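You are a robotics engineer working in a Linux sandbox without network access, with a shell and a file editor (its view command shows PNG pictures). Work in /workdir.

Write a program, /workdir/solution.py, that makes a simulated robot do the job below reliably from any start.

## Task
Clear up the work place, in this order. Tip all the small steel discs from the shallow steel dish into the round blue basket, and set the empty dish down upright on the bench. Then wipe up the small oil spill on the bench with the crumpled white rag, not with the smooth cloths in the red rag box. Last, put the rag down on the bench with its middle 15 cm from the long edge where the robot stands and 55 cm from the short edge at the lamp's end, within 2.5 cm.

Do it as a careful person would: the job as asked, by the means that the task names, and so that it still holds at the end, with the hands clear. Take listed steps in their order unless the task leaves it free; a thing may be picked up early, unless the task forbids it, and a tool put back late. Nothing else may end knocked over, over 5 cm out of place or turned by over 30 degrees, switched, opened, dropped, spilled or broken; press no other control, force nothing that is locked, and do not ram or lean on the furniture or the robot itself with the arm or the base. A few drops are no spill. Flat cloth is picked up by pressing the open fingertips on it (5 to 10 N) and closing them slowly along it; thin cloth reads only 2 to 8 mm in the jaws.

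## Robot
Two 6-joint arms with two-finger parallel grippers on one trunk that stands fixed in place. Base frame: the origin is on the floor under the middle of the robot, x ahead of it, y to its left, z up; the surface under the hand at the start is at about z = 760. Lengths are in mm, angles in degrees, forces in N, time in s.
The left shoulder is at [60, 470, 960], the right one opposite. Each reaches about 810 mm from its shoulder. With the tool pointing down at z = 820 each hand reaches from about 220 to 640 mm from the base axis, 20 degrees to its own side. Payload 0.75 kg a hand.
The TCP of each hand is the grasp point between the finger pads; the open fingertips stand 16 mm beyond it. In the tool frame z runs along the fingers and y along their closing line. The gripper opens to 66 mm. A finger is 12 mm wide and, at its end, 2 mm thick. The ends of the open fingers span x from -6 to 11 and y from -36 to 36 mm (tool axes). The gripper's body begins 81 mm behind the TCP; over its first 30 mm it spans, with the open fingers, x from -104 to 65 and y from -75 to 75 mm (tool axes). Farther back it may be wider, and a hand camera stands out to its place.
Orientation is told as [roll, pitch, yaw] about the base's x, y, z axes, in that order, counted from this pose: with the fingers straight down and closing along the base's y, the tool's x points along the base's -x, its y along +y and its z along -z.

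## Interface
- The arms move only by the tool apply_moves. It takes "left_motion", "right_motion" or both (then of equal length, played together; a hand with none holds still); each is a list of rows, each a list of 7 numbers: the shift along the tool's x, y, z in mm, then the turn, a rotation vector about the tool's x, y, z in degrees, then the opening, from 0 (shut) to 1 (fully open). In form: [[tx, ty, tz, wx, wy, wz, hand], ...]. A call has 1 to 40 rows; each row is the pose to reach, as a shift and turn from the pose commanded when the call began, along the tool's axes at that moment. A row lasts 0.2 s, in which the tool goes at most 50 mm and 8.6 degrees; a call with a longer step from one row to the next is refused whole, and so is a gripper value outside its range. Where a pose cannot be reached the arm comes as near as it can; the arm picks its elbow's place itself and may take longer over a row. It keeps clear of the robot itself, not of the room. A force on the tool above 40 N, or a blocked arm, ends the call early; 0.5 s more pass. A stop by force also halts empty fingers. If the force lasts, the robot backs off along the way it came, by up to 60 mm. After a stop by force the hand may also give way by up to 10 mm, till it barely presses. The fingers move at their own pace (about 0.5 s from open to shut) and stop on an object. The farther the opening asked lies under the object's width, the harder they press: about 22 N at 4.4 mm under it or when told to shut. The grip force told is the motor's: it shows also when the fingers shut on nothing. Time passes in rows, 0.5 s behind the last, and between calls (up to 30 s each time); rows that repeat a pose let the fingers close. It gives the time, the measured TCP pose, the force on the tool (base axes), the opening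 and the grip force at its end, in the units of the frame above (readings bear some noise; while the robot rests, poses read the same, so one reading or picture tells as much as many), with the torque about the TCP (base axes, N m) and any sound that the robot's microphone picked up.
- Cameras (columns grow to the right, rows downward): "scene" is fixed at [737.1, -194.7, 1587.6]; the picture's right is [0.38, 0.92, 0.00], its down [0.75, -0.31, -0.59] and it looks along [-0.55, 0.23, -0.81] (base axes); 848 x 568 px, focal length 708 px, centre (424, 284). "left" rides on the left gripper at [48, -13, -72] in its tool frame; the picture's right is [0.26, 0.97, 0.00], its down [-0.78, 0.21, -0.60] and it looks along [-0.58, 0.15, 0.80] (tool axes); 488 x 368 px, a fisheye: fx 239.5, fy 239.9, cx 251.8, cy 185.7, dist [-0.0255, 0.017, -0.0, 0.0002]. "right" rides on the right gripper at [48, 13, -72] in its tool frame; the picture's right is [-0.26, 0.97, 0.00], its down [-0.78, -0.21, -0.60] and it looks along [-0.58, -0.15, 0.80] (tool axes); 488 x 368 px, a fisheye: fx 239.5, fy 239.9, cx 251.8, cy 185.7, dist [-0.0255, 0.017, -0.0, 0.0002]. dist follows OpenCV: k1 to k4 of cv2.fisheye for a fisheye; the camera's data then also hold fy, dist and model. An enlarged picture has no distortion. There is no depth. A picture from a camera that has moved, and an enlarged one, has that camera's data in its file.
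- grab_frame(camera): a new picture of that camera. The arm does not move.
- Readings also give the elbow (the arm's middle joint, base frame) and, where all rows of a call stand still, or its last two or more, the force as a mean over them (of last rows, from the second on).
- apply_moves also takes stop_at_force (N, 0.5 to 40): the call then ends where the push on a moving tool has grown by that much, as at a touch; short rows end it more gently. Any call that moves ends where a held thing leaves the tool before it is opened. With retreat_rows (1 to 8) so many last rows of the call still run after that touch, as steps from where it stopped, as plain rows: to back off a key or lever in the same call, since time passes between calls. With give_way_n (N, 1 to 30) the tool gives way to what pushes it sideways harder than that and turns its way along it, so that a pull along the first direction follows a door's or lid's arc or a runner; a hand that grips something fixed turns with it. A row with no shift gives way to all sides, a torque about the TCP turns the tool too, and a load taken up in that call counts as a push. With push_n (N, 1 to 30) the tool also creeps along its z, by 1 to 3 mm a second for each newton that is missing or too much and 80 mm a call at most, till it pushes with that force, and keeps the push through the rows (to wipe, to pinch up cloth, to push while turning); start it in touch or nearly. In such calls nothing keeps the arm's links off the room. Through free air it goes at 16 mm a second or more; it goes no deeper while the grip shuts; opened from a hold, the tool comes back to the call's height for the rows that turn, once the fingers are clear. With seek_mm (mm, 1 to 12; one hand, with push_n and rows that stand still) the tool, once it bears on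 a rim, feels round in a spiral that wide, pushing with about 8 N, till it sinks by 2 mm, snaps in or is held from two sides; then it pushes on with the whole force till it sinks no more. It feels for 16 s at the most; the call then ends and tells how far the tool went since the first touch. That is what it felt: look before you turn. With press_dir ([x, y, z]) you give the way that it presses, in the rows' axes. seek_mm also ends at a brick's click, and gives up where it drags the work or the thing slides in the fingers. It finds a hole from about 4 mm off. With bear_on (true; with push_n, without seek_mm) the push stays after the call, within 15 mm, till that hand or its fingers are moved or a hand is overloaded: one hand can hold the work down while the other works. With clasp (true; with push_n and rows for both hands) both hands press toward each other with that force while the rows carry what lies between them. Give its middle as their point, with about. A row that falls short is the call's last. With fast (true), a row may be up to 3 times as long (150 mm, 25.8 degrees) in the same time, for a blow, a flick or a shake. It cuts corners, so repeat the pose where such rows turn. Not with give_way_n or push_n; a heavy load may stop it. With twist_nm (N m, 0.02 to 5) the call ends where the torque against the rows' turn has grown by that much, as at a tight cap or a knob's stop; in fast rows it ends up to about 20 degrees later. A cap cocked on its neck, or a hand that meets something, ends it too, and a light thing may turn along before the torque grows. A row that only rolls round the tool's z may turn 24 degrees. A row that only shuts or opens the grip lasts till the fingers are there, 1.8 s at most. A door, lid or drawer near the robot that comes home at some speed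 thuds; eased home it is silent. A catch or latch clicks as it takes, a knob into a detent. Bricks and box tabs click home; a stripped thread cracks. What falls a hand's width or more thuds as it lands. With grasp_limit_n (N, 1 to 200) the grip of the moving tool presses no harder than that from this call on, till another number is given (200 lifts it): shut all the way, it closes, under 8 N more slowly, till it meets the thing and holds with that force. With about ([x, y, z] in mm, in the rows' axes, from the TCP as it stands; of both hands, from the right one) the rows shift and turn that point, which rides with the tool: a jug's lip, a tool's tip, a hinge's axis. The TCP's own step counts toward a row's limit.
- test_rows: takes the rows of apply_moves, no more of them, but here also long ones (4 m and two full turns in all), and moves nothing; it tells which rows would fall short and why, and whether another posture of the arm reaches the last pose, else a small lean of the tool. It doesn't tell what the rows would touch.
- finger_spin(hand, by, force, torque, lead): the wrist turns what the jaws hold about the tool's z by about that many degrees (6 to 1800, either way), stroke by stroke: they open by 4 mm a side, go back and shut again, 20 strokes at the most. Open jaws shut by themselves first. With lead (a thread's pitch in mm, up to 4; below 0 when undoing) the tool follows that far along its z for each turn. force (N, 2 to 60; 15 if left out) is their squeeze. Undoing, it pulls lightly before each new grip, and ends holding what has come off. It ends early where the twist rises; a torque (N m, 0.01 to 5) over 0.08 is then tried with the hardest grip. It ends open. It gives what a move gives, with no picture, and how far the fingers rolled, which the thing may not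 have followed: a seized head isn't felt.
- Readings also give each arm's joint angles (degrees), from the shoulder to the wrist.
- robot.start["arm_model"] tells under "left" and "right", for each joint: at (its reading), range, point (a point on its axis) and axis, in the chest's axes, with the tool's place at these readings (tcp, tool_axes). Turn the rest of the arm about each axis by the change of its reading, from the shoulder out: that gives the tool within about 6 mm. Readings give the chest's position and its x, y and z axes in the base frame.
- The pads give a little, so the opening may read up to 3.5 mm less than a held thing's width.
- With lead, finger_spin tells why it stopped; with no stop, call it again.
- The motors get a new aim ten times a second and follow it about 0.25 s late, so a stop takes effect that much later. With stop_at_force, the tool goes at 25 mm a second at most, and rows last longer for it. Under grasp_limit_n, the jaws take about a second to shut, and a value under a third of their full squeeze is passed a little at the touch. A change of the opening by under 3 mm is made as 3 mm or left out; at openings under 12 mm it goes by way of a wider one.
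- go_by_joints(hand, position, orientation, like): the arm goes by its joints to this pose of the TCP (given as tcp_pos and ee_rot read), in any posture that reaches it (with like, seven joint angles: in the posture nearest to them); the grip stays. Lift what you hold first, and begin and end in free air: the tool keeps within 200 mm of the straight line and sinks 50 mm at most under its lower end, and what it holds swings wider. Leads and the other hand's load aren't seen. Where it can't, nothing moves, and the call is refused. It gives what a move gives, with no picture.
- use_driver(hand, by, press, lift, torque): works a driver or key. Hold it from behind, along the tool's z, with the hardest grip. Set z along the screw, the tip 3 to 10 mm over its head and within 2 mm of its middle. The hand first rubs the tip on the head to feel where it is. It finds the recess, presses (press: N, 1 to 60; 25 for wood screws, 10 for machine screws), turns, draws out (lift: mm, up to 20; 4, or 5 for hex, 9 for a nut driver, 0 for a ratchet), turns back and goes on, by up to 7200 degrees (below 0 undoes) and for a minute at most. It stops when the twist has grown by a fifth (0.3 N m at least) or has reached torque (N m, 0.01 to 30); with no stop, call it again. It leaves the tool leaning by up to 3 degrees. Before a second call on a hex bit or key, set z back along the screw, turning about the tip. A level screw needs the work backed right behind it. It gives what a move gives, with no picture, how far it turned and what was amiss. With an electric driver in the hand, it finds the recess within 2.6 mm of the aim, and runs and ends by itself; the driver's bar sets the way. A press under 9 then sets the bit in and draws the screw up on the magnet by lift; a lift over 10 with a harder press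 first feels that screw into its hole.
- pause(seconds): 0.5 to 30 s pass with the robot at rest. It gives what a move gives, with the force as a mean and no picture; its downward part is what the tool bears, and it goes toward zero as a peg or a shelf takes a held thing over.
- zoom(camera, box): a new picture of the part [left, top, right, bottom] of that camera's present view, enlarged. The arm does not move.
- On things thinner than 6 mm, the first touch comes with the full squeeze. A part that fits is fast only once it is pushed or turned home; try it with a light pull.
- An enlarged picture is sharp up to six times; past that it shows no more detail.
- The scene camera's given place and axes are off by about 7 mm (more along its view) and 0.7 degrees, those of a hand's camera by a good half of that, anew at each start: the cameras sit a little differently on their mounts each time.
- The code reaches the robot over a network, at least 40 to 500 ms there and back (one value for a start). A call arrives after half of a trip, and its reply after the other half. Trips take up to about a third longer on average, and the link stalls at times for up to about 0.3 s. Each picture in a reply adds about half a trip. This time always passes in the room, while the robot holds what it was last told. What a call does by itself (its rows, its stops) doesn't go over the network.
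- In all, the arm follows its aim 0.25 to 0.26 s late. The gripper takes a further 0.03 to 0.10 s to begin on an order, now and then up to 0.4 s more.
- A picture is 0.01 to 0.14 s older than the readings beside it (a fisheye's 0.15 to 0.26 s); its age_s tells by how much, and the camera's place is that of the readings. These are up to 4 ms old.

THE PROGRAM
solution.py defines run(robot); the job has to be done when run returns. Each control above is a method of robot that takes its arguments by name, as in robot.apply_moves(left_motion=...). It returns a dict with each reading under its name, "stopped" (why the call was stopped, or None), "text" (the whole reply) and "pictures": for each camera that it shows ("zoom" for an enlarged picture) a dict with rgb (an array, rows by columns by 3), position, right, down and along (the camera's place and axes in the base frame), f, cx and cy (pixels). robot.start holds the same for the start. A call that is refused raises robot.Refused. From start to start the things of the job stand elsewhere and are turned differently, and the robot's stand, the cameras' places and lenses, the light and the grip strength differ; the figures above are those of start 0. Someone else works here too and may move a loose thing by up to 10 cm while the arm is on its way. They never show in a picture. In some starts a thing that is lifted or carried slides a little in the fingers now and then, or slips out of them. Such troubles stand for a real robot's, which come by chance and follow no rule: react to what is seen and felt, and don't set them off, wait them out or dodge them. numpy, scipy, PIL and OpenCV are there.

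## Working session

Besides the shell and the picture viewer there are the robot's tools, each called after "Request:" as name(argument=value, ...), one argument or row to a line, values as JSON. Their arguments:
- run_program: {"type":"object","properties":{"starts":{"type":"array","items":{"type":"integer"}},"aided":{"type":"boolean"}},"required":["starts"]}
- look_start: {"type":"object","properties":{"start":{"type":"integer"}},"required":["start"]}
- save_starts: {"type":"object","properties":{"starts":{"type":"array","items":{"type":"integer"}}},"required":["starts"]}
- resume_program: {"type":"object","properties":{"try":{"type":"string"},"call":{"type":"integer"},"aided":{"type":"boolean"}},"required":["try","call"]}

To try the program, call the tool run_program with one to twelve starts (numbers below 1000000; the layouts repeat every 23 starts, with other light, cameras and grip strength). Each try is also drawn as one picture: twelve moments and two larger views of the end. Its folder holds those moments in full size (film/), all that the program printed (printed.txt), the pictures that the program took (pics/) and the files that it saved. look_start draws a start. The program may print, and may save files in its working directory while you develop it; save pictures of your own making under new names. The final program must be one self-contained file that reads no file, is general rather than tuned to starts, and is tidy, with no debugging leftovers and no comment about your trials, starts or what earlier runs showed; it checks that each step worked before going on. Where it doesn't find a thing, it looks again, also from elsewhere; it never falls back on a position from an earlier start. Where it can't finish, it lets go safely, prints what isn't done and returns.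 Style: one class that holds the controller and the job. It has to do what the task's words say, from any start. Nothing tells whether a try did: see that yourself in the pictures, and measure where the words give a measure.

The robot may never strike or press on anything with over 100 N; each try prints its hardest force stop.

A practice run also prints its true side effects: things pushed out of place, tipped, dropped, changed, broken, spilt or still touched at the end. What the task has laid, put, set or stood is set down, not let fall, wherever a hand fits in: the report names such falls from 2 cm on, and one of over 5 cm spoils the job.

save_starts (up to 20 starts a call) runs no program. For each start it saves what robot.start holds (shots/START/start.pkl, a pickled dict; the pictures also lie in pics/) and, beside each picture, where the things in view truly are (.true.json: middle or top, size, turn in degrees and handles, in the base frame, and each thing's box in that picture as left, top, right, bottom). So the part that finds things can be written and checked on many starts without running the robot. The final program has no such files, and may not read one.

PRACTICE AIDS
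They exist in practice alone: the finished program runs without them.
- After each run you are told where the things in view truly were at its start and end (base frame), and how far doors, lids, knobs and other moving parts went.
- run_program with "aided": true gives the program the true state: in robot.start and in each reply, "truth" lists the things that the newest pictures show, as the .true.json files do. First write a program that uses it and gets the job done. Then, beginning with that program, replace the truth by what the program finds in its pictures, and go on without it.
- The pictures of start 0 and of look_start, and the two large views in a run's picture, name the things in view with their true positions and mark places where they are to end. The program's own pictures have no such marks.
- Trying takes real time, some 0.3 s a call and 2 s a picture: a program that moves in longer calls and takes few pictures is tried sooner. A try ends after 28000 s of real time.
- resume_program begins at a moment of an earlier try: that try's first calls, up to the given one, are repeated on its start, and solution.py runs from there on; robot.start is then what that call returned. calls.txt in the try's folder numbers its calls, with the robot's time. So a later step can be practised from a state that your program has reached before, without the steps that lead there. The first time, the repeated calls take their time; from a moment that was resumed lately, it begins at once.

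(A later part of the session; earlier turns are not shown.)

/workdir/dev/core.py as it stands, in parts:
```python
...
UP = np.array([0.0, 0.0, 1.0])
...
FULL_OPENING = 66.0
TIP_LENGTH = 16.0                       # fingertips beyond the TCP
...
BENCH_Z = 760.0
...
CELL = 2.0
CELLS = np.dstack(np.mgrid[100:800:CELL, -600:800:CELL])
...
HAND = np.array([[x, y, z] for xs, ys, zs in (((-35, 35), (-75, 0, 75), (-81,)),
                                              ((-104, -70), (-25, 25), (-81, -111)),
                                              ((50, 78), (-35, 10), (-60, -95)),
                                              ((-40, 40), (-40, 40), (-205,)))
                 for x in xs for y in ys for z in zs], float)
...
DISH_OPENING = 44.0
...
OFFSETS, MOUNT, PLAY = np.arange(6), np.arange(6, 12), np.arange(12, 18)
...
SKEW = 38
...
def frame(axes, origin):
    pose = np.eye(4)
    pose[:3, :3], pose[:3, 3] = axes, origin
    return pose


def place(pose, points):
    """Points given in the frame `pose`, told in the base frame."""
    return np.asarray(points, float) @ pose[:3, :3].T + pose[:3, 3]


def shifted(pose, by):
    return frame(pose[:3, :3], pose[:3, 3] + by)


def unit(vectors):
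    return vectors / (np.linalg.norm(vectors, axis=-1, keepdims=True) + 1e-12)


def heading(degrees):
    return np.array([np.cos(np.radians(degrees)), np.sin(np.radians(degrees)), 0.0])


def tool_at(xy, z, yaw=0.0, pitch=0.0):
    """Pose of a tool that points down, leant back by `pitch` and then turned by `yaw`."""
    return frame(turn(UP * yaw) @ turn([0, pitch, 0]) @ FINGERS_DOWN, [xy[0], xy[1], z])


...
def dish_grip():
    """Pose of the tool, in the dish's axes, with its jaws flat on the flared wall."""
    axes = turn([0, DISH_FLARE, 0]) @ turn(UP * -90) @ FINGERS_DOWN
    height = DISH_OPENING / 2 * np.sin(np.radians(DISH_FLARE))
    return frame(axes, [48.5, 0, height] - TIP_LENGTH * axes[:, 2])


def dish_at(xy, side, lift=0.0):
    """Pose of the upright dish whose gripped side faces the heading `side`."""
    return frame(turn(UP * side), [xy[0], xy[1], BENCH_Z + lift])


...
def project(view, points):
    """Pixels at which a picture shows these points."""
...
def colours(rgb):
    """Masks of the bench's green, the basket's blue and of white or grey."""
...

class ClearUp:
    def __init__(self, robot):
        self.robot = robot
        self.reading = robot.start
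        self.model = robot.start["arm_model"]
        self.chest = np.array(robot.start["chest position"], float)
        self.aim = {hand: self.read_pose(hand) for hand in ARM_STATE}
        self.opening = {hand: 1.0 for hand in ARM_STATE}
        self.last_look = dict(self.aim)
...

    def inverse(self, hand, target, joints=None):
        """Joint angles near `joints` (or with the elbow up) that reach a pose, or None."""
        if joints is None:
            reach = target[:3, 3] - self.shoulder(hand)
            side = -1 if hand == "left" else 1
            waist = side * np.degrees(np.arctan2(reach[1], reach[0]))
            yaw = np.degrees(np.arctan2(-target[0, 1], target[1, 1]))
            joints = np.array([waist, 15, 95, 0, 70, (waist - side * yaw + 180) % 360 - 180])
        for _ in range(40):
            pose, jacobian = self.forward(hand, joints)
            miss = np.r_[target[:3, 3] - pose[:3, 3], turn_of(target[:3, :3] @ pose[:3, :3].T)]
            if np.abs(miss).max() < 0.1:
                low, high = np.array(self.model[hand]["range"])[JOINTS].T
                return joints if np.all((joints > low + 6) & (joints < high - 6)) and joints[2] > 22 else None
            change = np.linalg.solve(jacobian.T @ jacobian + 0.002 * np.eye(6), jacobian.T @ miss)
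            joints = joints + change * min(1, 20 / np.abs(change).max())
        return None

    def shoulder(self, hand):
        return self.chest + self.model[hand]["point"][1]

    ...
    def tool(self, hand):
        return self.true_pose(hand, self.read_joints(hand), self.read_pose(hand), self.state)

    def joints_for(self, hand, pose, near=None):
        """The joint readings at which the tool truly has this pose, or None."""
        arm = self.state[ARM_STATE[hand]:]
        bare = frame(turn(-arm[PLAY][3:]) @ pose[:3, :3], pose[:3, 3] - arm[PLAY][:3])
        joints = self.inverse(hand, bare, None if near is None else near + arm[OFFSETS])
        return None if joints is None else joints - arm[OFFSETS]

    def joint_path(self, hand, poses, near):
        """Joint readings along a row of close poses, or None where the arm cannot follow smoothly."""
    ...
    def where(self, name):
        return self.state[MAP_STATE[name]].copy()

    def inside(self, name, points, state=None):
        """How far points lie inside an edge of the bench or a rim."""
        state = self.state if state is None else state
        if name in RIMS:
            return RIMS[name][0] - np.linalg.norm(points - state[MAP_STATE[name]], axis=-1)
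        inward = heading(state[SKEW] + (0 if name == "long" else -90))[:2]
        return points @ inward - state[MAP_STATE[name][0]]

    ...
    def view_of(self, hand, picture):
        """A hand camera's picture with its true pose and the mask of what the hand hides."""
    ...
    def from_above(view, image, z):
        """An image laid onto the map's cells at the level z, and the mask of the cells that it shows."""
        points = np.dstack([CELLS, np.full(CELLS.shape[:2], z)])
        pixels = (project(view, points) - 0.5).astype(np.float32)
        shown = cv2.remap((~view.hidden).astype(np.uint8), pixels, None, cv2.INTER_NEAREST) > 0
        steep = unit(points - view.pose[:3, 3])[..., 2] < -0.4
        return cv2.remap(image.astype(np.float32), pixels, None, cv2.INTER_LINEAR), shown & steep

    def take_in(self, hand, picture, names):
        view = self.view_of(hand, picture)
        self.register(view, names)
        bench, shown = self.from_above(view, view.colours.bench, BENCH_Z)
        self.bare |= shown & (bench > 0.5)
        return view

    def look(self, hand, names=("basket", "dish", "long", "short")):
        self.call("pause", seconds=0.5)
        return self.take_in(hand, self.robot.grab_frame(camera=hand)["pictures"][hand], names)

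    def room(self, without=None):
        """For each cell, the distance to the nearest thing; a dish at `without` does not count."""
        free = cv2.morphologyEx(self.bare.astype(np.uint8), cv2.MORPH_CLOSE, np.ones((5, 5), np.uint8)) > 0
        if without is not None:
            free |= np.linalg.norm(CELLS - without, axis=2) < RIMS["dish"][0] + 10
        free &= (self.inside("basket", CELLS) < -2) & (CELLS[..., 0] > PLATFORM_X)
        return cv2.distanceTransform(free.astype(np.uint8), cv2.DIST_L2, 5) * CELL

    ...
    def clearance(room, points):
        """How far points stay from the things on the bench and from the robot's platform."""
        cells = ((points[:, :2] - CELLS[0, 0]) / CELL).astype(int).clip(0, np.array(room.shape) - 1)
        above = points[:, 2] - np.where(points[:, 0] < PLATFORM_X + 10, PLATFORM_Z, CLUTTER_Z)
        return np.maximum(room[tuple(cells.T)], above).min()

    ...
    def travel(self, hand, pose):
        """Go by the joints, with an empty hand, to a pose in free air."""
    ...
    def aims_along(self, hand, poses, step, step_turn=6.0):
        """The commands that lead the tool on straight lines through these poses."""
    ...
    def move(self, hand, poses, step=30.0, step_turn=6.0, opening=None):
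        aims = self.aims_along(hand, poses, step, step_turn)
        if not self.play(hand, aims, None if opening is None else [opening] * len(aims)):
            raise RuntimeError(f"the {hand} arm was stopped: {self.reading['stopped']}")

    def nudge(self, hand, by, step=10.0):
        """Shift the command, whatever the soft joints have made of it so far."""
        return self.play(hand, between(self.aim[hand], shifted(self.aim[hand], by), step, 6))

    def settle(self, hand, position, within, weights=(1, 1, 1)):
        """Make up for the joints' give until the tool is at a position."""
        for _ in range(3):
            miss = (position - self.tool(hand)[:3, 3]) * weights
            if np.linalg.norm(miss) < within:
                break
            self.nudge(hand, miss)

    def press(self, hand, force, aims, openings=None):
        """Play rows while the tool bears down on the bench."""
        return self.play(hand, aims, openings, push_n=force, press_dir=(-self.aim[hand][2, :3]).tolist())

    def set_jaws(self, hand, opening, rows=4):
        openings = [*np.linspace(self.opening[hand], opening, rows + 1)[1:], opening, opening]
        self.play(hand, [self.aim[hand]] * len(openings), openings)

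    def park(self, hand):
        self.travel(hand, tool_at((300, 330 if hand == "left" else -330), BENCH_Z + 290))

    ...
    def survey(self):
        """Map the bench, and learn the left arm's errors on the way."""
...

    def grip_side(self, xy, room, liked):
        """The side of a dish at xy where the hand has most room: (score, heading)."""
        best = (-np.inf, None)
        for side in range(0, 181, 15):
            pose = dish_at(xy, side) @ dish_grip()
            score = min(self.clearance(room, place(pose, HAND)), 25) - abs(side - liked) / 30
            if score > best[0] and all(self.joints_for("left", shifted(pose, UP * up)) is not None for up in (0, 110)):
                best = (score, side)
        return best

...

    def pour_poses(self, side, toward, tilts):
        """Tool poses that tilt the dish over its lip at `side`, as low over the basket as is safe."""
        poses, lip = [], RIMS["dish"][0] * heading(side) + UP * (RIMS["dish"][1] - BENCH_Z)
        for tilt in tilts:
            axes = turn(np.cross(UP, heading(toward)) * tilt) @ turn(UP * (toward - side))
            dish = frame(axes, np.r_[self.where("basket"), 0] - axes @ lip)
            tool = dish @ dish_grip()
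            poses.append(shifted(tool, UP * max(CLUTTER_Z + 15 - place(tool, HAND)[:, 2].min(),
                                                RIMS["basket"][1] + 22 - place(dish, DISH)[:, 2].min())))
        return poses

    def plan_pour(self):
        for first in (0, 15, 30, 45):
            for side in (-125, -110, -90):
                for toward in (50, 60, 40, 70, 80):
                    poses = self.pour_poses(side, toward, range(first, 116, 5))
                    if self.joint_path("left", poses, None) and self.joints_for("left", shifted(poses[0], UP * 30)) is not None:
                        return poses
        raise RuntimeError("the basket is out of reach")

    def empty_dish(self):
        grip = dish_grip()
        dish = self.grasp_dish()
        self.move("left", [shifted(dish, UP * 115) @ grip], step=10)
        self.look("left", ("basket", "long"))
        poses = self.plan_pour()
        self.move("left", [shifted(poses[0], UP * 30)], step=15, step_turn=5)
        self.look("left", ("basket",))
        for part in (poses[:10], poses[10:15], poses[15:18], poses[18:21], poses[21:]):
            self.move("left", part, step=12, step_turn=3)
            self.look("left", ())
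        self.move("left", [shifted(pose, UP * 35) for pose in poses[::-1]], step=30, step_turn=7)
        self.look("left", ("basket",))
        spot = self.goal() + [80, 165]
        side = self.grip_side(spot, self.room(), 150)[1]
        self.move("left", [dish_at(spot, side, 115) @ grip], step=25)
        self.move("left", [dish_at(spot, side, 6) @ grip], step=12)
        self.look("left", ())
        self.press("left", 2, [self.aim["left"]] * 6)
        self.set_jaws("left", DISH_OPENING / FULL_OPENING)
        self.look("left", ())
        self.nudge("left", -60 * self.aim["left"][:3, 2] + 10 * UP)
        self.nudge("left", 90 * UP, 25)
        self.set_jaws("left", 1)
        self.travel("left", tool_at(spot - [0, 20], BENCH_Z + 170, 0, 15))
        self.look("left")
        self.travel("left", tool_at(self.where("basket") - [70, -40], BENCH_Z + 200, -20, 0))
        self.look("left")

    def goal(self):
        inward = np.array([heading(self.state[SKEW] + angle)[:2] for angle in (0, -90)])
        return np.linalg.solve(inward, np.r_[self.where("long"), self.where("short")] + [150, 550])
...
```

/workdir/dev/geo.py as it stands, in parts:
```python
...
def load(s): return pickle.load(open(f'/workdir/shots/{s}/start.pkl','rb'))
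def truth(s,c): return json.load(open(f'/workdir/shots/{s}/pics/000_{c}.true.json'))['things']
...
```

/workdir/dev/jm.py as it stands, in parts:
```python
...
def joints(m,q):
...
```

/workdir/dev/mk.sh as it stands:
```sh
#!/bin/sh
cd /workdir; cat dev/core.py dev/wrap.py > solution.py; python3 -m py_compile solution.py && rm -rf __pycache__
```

View /workdir/dev/t.png

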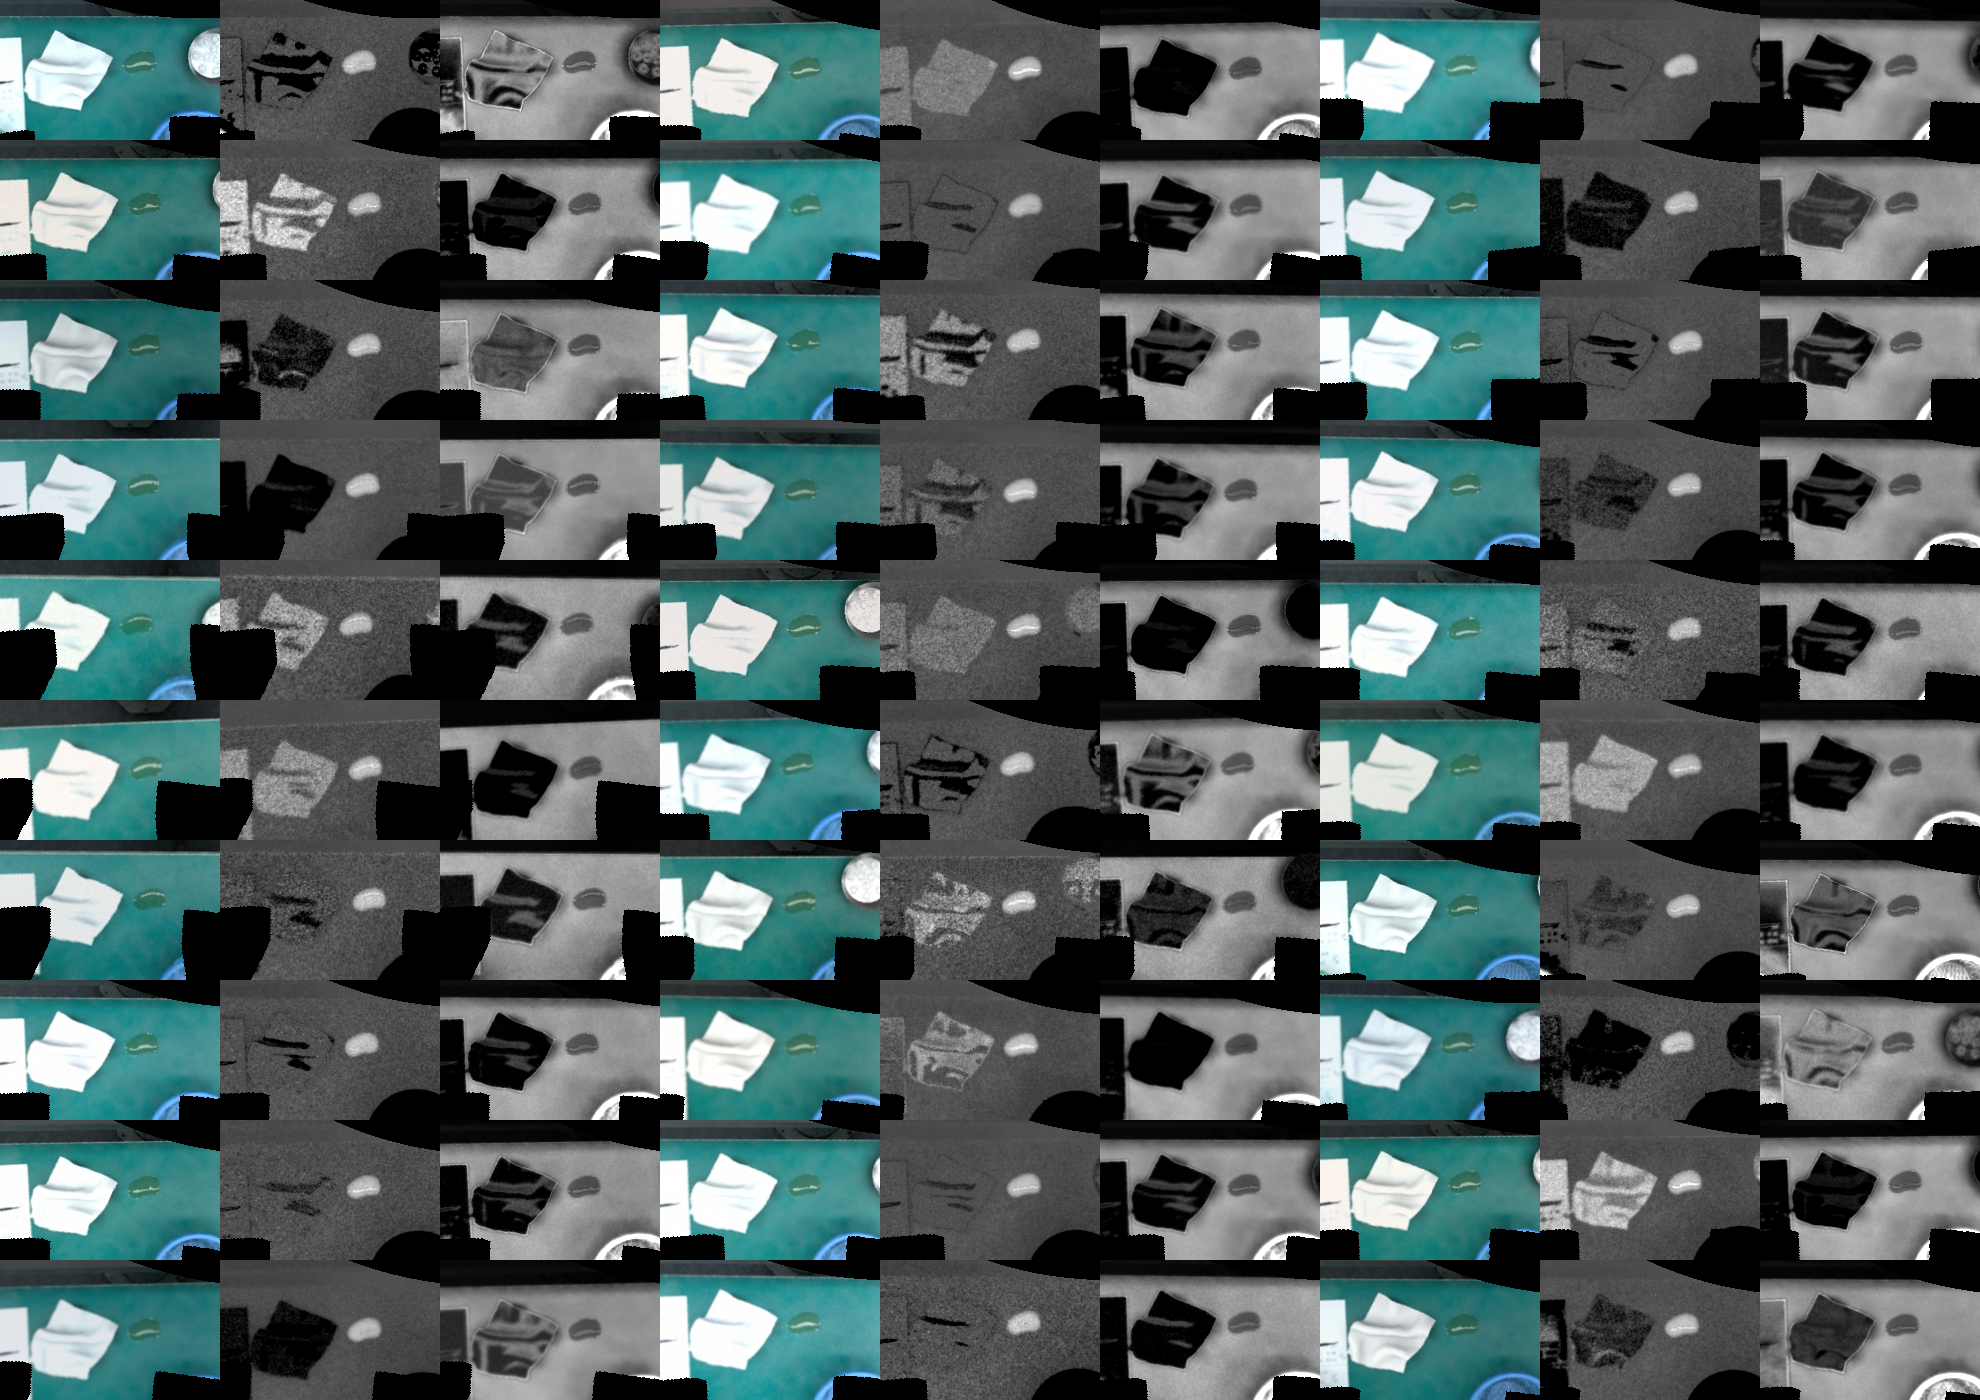

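```bash
cd /workdir/dev; python3 - <<'E'
s=open('core.py').read()
s=s.replace('''class ClearUp:''','''def disc(radius):
    """A round kernel on the map's cells."""
    size = 2 * round(radius / CELL) + 1
    return cv2.getStructuringElement(cv2.MORPH_ELLIPSE, (size, size))


def grown(mask, by):
    return cv2.dilate(mask.astype(np.uint8), disc(by)) > 0


def opened(mask, by):
    return cv2.morphologyEx(mask.astype(np.uint8), cv2.MORPH_OPEN, disc(by)) > 0


def patches(mask, cores, reach, bench, shown):
    """The parts of a mask within `reach` of each core, and what borders on them."""
    count, labels = cv2.connectedComponents(cores.astype(np.uint8))
    for label in range(1, count):
        cells = mask & grown(labels == label, reach)
        ring = grown(cells, 10) & ~grown(cells, 6)
        yield SimpleNamespace(points=CELLS[cells], centre=CELLS[cells].mean(0), area=cells.sum() * CELL ** 2,
                              on_bench=(bench & shown)[ring].mean(), cut=1 - shown[ring].mean())


class ClearUp:''')
s=s.replace('''    def room(self, without=None):''','''    def white_things(self, view, z, thinnest):
        white, shown = self.from_above(view, view.colours.white, z)
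        bench = self.from_above(view, view.colours.bench, z)[0] > 0.5
        white = (white > 0.5) & shown & (self.inside("dish", CELLS) < -6) & (self.inside("long", CELLS) > -25)
        white = cv2.morphologyEx(white.astype(np.uint8), cv2.MORPH_CLOSE, disc(2)) > 0
        return patches(white, opened(white, thinnest / 2), thinnest, bench, shown)

    def rag_in(self, view, near=None):
        """The rag: a white patch that lies by itself on the bench and is smaller than a sheet of paper."""
        least = 7000 if near is None else 2500
        for thinnest in (40, 24):
            found = [patch for patch in self.white_things(view, BENCH_Z + 8, thinnest)
                     if least < patch.area < 24000 and patch.on_bench > 0.5 + 0.2 * (near is None)
                     and (near is None or np.linalg.norm(patch.centre - near) < 160)]
            if found:
                return max(found, key=lambda patch: patch.area * patch.on_bench ** 2)
        return None

    def oil_in(self, view):
        """Patches that are yellower than the bench, and the mask of the cells that could be judged."""
        light, shown = self.from_above(view, (view.rgb / 255.0) ** 2.2, BENCH_Z)
        bench = (self.from_above(view, view.colours.bench, BENCH_Z)[0] > 0.5) & shown
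        white = self.from_above(view, view.colours.white, BENCH_Z)[0] > 0.5
        if bench.sum() < 500:
            return [], bench
        red, green, blue = cv2.GaussianBlur(light, (0, 0), 0.8).transpose(2, 0, 1)
        usual = np.median((green - red)[bench])
        yellow = (green - blue - np.median((green - blue)[bench]) / usual * (green - red)) / usual
        shown &= ~grown(opened(white, 14), 12) & (self.inside("basket", CELLS) < 0) & (self.inside("long", CELLS) > 8)
        oil = shown & (yellow > 0.12) & (green + blue - 2 * red < 1.75 * usual)
        return [patch for patch in patches(oil, grown(opened(oil, 2), 4), 2, bench | white, shown)
                if patch.on_bench > 0.6], shown

    def room(self, without=None):''')
i=s.index('    def grip_side(')
s=s[:i]+'''    def reaching(self, hand, xy, height):
        """The tool's pose over a place, in the arm's own plane and leaning no more than it must."""
        away = xy - self.shoulder(hand)[:2]
        for pitch in (0, -8, -16, -24):
            pose = tool_at(xy, BENCH_Z + height, np.degrees(np.arctan2(away[1], away[0])), pitch)
            if self.joints_for(hand, shifted(pose, [*unit(away) * 20, 0])) is not None:
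                return pose
        raise RuntimeError(f"a thing lies out of the {hand} arm's reach")

    def look_down_on(self, hand, xy, height=200.0):
        """Look at a place through the gap between the open fingers."""
        away = unit(xy - self.shoulder(hand)[:2])
        back = 0.55 * height
        if np.linalg.norm(xy - self.shoulder(hand)[:2]) - back < 260:
            back = 0.2 * height
        self.travel(hand, self.reaching(hand, xy - back * away, height))
        return self.look(hand)

    def grip_side(self, xy, room, liked):
        """The side of a dish at xy where the hand has most room: (score, heading)."""
        best = (-np.inf, None)
        for side in range(0, 181, 15):
            pose = dish_at(xy, side) @ dish_grip()
            score = min(self.clearance(room, place(pose, HAND)), 25) - abs(side - liked) / 30
            if score > best[0] and all(self.joints_for("left", shifted(pose, UP * up), spare=20) is not None for up in (0, 130)):
                best = (score, side)
        return best

    def grasp_dish(self):
        """Take the dish by its wall; returns the dish's pose."""
        grip, side = dish_grip(), None
        for _ in range(4):
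            centre = self.where("dish")
            if side is None:
                side = self.grip_side(centre, self.room(centre), 105)[1]
                hover = dish_at(centre, side) @ grip @ frame(np.eye(3), [0, 0, -45])
                self.travel("left", shifted(hover, UP * 80))
            hover = dish_at(centre, side) @ grip @ frame(np.eye(3), [0, 0, -45])
            self.move("left", [hover], step=15, opening=DISH_OPENING / FULL_OPENING)
            view = self.look("left", ("basket", "dish", "long"))
            if "dish" in view.seen and np.linalg.norm(self.where("dish") - centre) < 12:
                break
        pose = dish_at(self.where("dish"), side) @ grip
        self.nudge("left", pose[:3, 3] + 7 * UP - self.tool("left")[:3, 3], step=8)
        self.settle("left", pose[:3, 3], 6, (1, 1, 0))
        self.press("left", 2, [self.aim["left"]] * 6)
        self.set_jaws("left", 0)
        return self.tool("left") @ np.linalg.inv(grip)

'''+s[s.index('    def pour_poses('):s.index('    def plan_pour(')]+'''    def plan_pour(self):
        for first in (0, 15, 30, 45):
            for side in (-135, -120, -105, -90):
                for toward in (45, 55, 35, 65, 80):
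                    poses = self.pour_poses(side, toward, range(first, 121, 5))
                    path = self.joint_path("left", [shifted(poses[0], UP * 35), *poses], None)
                    if path and self.joint_path("left", [shifted(pose, UP * 35) for pose in poses], path[0]):
                        return poses
        raise RuntimeError("the basket is out of reach")

    def empty_dish(self):
        grip = dish_grip()
        dish = self.grasp_dish()
        self.move("left", [shifted(dish, UP * 115) @ grip], step=10)
        self.look("left", ("basket", "long"))
        poses = self.plan_pour()
        self.move("left", [shifted(poses[0], UP * 30)], step=15, step_turn=5)
        self.move("left", poses[:-8], step=15, step_turn=5)
        self.look("left", ())
        self.move("left", poses[-8:], step=8, step_turn=1.7)
        self.look("left", ())
        self.move("left", [shifted(pose, UP * 35) for pose in poses[::-1]], step=30, step_turn=7)
        spot = self.goal() + [80, 165]
        side = self.grip_side(spot, self.room(), 150)[1]
        self.move("left", [dish_at(spot, side, 115) @ grip], step=25)
        self.move("left", [dish_at(spot, side, 6) @ grip], step=12)
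        self.press("left", 2, [self.aim["left"]] * 6)
        self.set_jaws("left", DISH_OPENING / FULL_OPENING)
        self.nudge("left", -60 * self.aim["left"][:3, 2] + 10 * UP)
        self.nudge("left", 90 * UP, 25)
        self.set_jaws("left", 1)
        self.look_down_on("left", spot, 170)
        self.look_down_on("left", self.where("basket"))

    def find_rag(self, hand, near):
        for _ in range(3):
            rag = self.rag_in(self.look_down_on(hand, near), near)
            if rag is not None and rag.cut < 0.1:
                return rag
            if rag is not None:
                near = rag.centre
        raise RuntimeError("the rag was not found")

    def pinch_rag(self, hand, rag):
        pose = self.reaching(hand, rag.centre, 70)
        self.move(hand, [pose], step=35)
        self.look(hand)
        self.move(hand, [shifted(pose, UP * -44)], step=10)
        self.press(hand, 6, [self.aim[hand]] * 6)
        self.press(hand, 7, [self.aim[hand]] * 15, np.r_[np.linspace(1, 0, 13)[1:], 0, 0, 0])
        self.nudge(hand, UP * 125, 20)
        self.look(hand)

    def lay_rag(self, hand, xy):
        pose = self.reaching(hand, xy, 130)
        self.move(hand, [pose], step=25)
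        self.move(hand, [shifted(pose, UP * -106)], step=15)
        self.settle(hand, pose[:3, 3], 6, (1, 1, 0))
        self.set_jaws(hand, 1, 6)
        self.nudge(hand, UP * 110, 20)

    def wipe(self, oil, margin=12.0):
        """Rub the held rag to and fro over these points in close lanes."""
        pose = self.reaching("right", oil.mean(0), TIP_LENGTH + 3)
        across = pose[:2, 1]
        along = np.array([across[1], -across[0]])
        depth, width = (oil - pose[:2, 3]) @ along, (oil - pose[:2, 3]) @ across
        corners = []
        for lane, level in enumerate(np.arange(depth.min() - margin / 2, depth.max() + margin, 6.0)):
            near = width[np.abs(depth - level) <= np.abs(depth - level).min() + margin]
            ends = [near.min() - margin, near.max() + margin][::1 if lane % 2 else -1]
            corners += [shifted(pose, [*(level * along + end * across), 0]) for end in ends]
        self.move("right", [shifted(corners[0], UP * 100), shifted(corners[0], UP * 6)], step=25)
        self.press("right", 6, [self.aim["right"]] * 5)
        rise = self.aim["right"][2, 3] - self.aims_along("right", corners[:1], 50)[-1][2, 3]
        aims = [shifted(aim, UP * rise) for aim in self.aims_along("right", corners, 14)]
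        for first in range(0, len(aims), 40):
            self.press("right", 6, [shifted(aim, UP * (self.aim["right"][2, 3] - aims[max(first - 1, 0)][2, 3])) for aim in aims[first:first + 40]])
        self.nudge("right", UP * 125, 25)

    def close_view(self, hand, xy):
        """An enlarged picture of the bench round a place."""
        view = self.look(hand, ("basket", "long"))
        pixels = project(view, [[*(xy + 75 * heading(angle)[:2]), BENCH_Z] for angle in range(0, 360, 30)])
        box = np.r_[pixels.min(0), pixels.max(0)].clip(0, np.tile(view.rgb.shape[1::-1], 2))
        return self.view_of(hand, self.robot.zoom(camera=hand, box=box.astype(int).tolist())["pictures"]["zoom"])

    def wipe_up(self):
        self.park("left")
        edge = self.where("long")[0]
        for x, y, height, yaw, pitch in ((150, -100, 190, 45, 5), (130, -130, 190, 0, 18)):
            self.travel("right", tool_at((edge + x, y), BENCH_Z + height, yaw, pitch))
            view = self.look("right", ("basket", "long"))
        spill = max(self.oil_in(view)[0], key=lambda patch: patch.area)
        rag = self.rag_in(view)
        print("spill", spill.centre, spill.area, "rag", rag.centre, rag.area, rag.on_bench, rag.cut)
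        self.pinch_rag("right", self.find_rag("right", rag.centre))
        for _ in range(4):
            self.wipe(spill.points)
            self.move("right", [tool_at(spill.centre + [25, -115], BENCH_Z + 135)])
            print("left over", [(p.centre, p.area) for p in self.oil_in(self.close_view("right", spill.centre))[0]])
        spot = np.array([edge + 85, 0])
        self.lay_rag("right", spot)
        self.park("right")
        return spot

    def put_away(self, near):
        rag = self.find_rag("left", near)
        print("rag", rag.centre, rag.area, rag.on_bench, rag.cut)
        self.pinch_rag("left", rag)
        self.lay_rag("left", self.goal())
        rag = self.find_rag("left", self.goal())
        print("rag", rag.centre, rag.area, rag.on_bench, rag.cut, "off", rag.centre - self.goal())
        self.park("left")

    def goal(self):
        inward = np.array([heading(self.state[SKEW] + angle)[:2] for angle in (0, -90)])
        return np.linalg.solve(inward, np.r_[self.where("long"), self.where("short")] + [145, 545])

    def run(self):
        self.survey()
        self.empty_dish()
        self.put_away(self.wipe_up())


def run(robot):
    ClearUp(robot).run()
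'''
s=s.replace("def inverse(self, hand, target, joints=None):","def inverse(self, hand, target, joints=None, spare=6):")
s=s.replace("np.all((joints > low + 6) & (joints < high - 6))","np.all((joints > low + 6) & (joints < high - 6)) and abs(joints[5]) < high[5] - spare")
s=s.replace("def joints_for(self, hand, pose, near=None):","def joints_for(self, hand, pose, near=None, spare=6):")
s=s.replace("None if near is None else near + arm[OFFSETS])","None if near is None else near + arm[OFFSETS], spare)")
open('core.py','w').write(s)
E
cat > t_rag.py <<'E'
from core import *
from geo import load,truth,save
import sys,time
np.set_printoptions(precision=1,suppress=True,linewidth=200)
for s in range(40):
    d=load(s); j=ClearUp(SimpleNamespace(start=d))
    for h in('left','right'): v=j.take_in(h,d['pictures'][h],['basket','dish','long'])
    T={x['name']:np.array(x['centre'][:2]) for c in('scene','left','right') for x in truth(s,c) if 'centre' in x}
    o=j.where('basket')-[445,40]; t=time.time()
    r=j.rag_in(v); oil=j.oil_in(v)[0]
    print(s,None if r is None else (r.centre-o,r.area,round(r.on_bench,2),round(r.cut,2)),[(p.centre-o,p.area,round(p.on_bench,2)) for p in oil],round(time.time()-t,2))
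E
python3 t_rag.py | sed 's/array//g; s/np.float64//g'; ./mk.sh
```

```text
0 None [(([292.1, -52.4]), (2212.0), (1.0))] 0.3
1 None [(([296.3, -54.5]), (2216.0), (1.0))] 0.34
2 None [(([292.6, -48.4]), (2172.0), (1.0))] 0.31
3 None [(([293.7, -51.4]), (2176.0), (1.0))] 0.35
4 None [(([294.8, -51.6]), (2136.0), (1.0))] 0.35
5 None [(([292. , -52.2]), (2212.0), (1.0))] 0.31
6 None [(([292.8, -51.3]), (2180.0), (1.0))] 0.33
7 None [(([292.4, -49.9]), (2228.0), (1.0))] 0.31
8 None [(([291.8, -49.6]), (2196.0), (1.0))] 0.32
9 None [(([293.9, -51.9]), (2200.0), (1.0))] 0.29
10 None [(([294.5, -56.5]), (2280.0), (1.0))] 0.33
11 None [(([291.8, -48.8]), (2200.0), (1.0)), (([ 782.4, -215.7]), (2388.0), (0.64))] 0.34
12 (([ 302.2, -178.5]), (12468.0), (0.71), (0.19)) [(([295.5, -50.2]), (2076.0), (1.0))] 0.22
13 None [(([736.6, -12.8]), (2228.0), (1.0))] 0.32
14 None [(([294.3, -47.7]), (2192.0), (1.0))] 0.31
15 (([ 325.3, -202.6]), (17760.0), (0.75), (0.16)) [(([300.6, -58.1]), (2204.0), (1.0)), (([ 494.1, -299.2]), (164.0), (0.74)), (([ 525.1, -292.2]), (68.0), (1.0))] 0.33
16 None [(([295.4, -56.3]), (2220.0), (1.0)), (([ 789.3, -201.8]), (2276.0), (0.6))] 0.31
17 None [(([294.6, -51.8]), (2112.0), (1.0))] 0.31
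18 (([ 307. , -185.7]), (14936.0), (0.77), (0.16)) [(([294.2, -48.2]), (2156.0), (1.0)), (([ 470.4, -286. ]), (204.0), (0.65)), (([ 502.1, -282.7]), (68.0), (1.0))] 0.32
19 None [(([293.8, -52.6]), (2268.0), (1.0))] 0.32
20 None [(([293.3, -50.8]), (2212.0), (1.0))] 0.34
21 None [(([291.8, -49.7]), (2228.0), (1.0))] 0.28
22 None [(([291.6, -47.3]), (2244.0), (1.0))] 0.31
23 None [(([290.9, -49. ]), (2176.0), (1.0))] 0.32
24 None [(([295.3, -53.1]), (2156.0), (1.0))] 0.3
25 None [(([293.6, -50.7]), (2176.0), (1.0))] 0.32
26 None [(([294.1, -52.7]), (2212.0), (1.0))] 0.31
27 None [(([297.8, -50.6]), (2160.0), (1.0)), (([ 477. , -295.1]), (64.0), (0.61))] 0.33
28 None [(([291.4, -47.7]), (2204.0), (1.0))] 0.28
29 None [(([292. , -50.6]), (2192.0), (1.0))] 0.31
30 None [(([294.2, -51.6]), (2192.0), (1.0)), (([ 794.2, -220.3]), (1252.0), (0.73))] 0.39
31 (([ 309.3, -211.3]), (20656.0), (0.72), (0.05)) [(([290.6, -47.5]), (2188.0), (1.0))] 0.26
32 None [(([293.6, -52.8]), (2292.0), (1.0)), (([ 503.4, -288.6]), (64.0), (0.87))] 0.31
33 None [(([296.2, -65.2]), (2284.0), (1.0))] 0.35
34 None [(([291. , -46.9]), (2184.0), (1.0))] 0.33
35 None [(([299.4, -50.7]), (2032.0), (1.0))] 0.28
36 (([ 316.1, -213.7]), (20744.0), (0.73), (0.03)) [(([293.5, -50.9]), (2188.0), (1.0))] 0.27
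37 None [(([295.7, -47.1]), (2072.0), (1.0))] 0.33
38 (([ 323.4, -199.3]), (17252.0), (0.76), (0.16)) [(([300.1, -56.2]), (2184.0), (1.0)), (([ 502.5, -298.8]), (64.0), (0.98))] 0.35
39 None [(([294.5, -52.7]), (2212.0), (1.0))] 0.36
```

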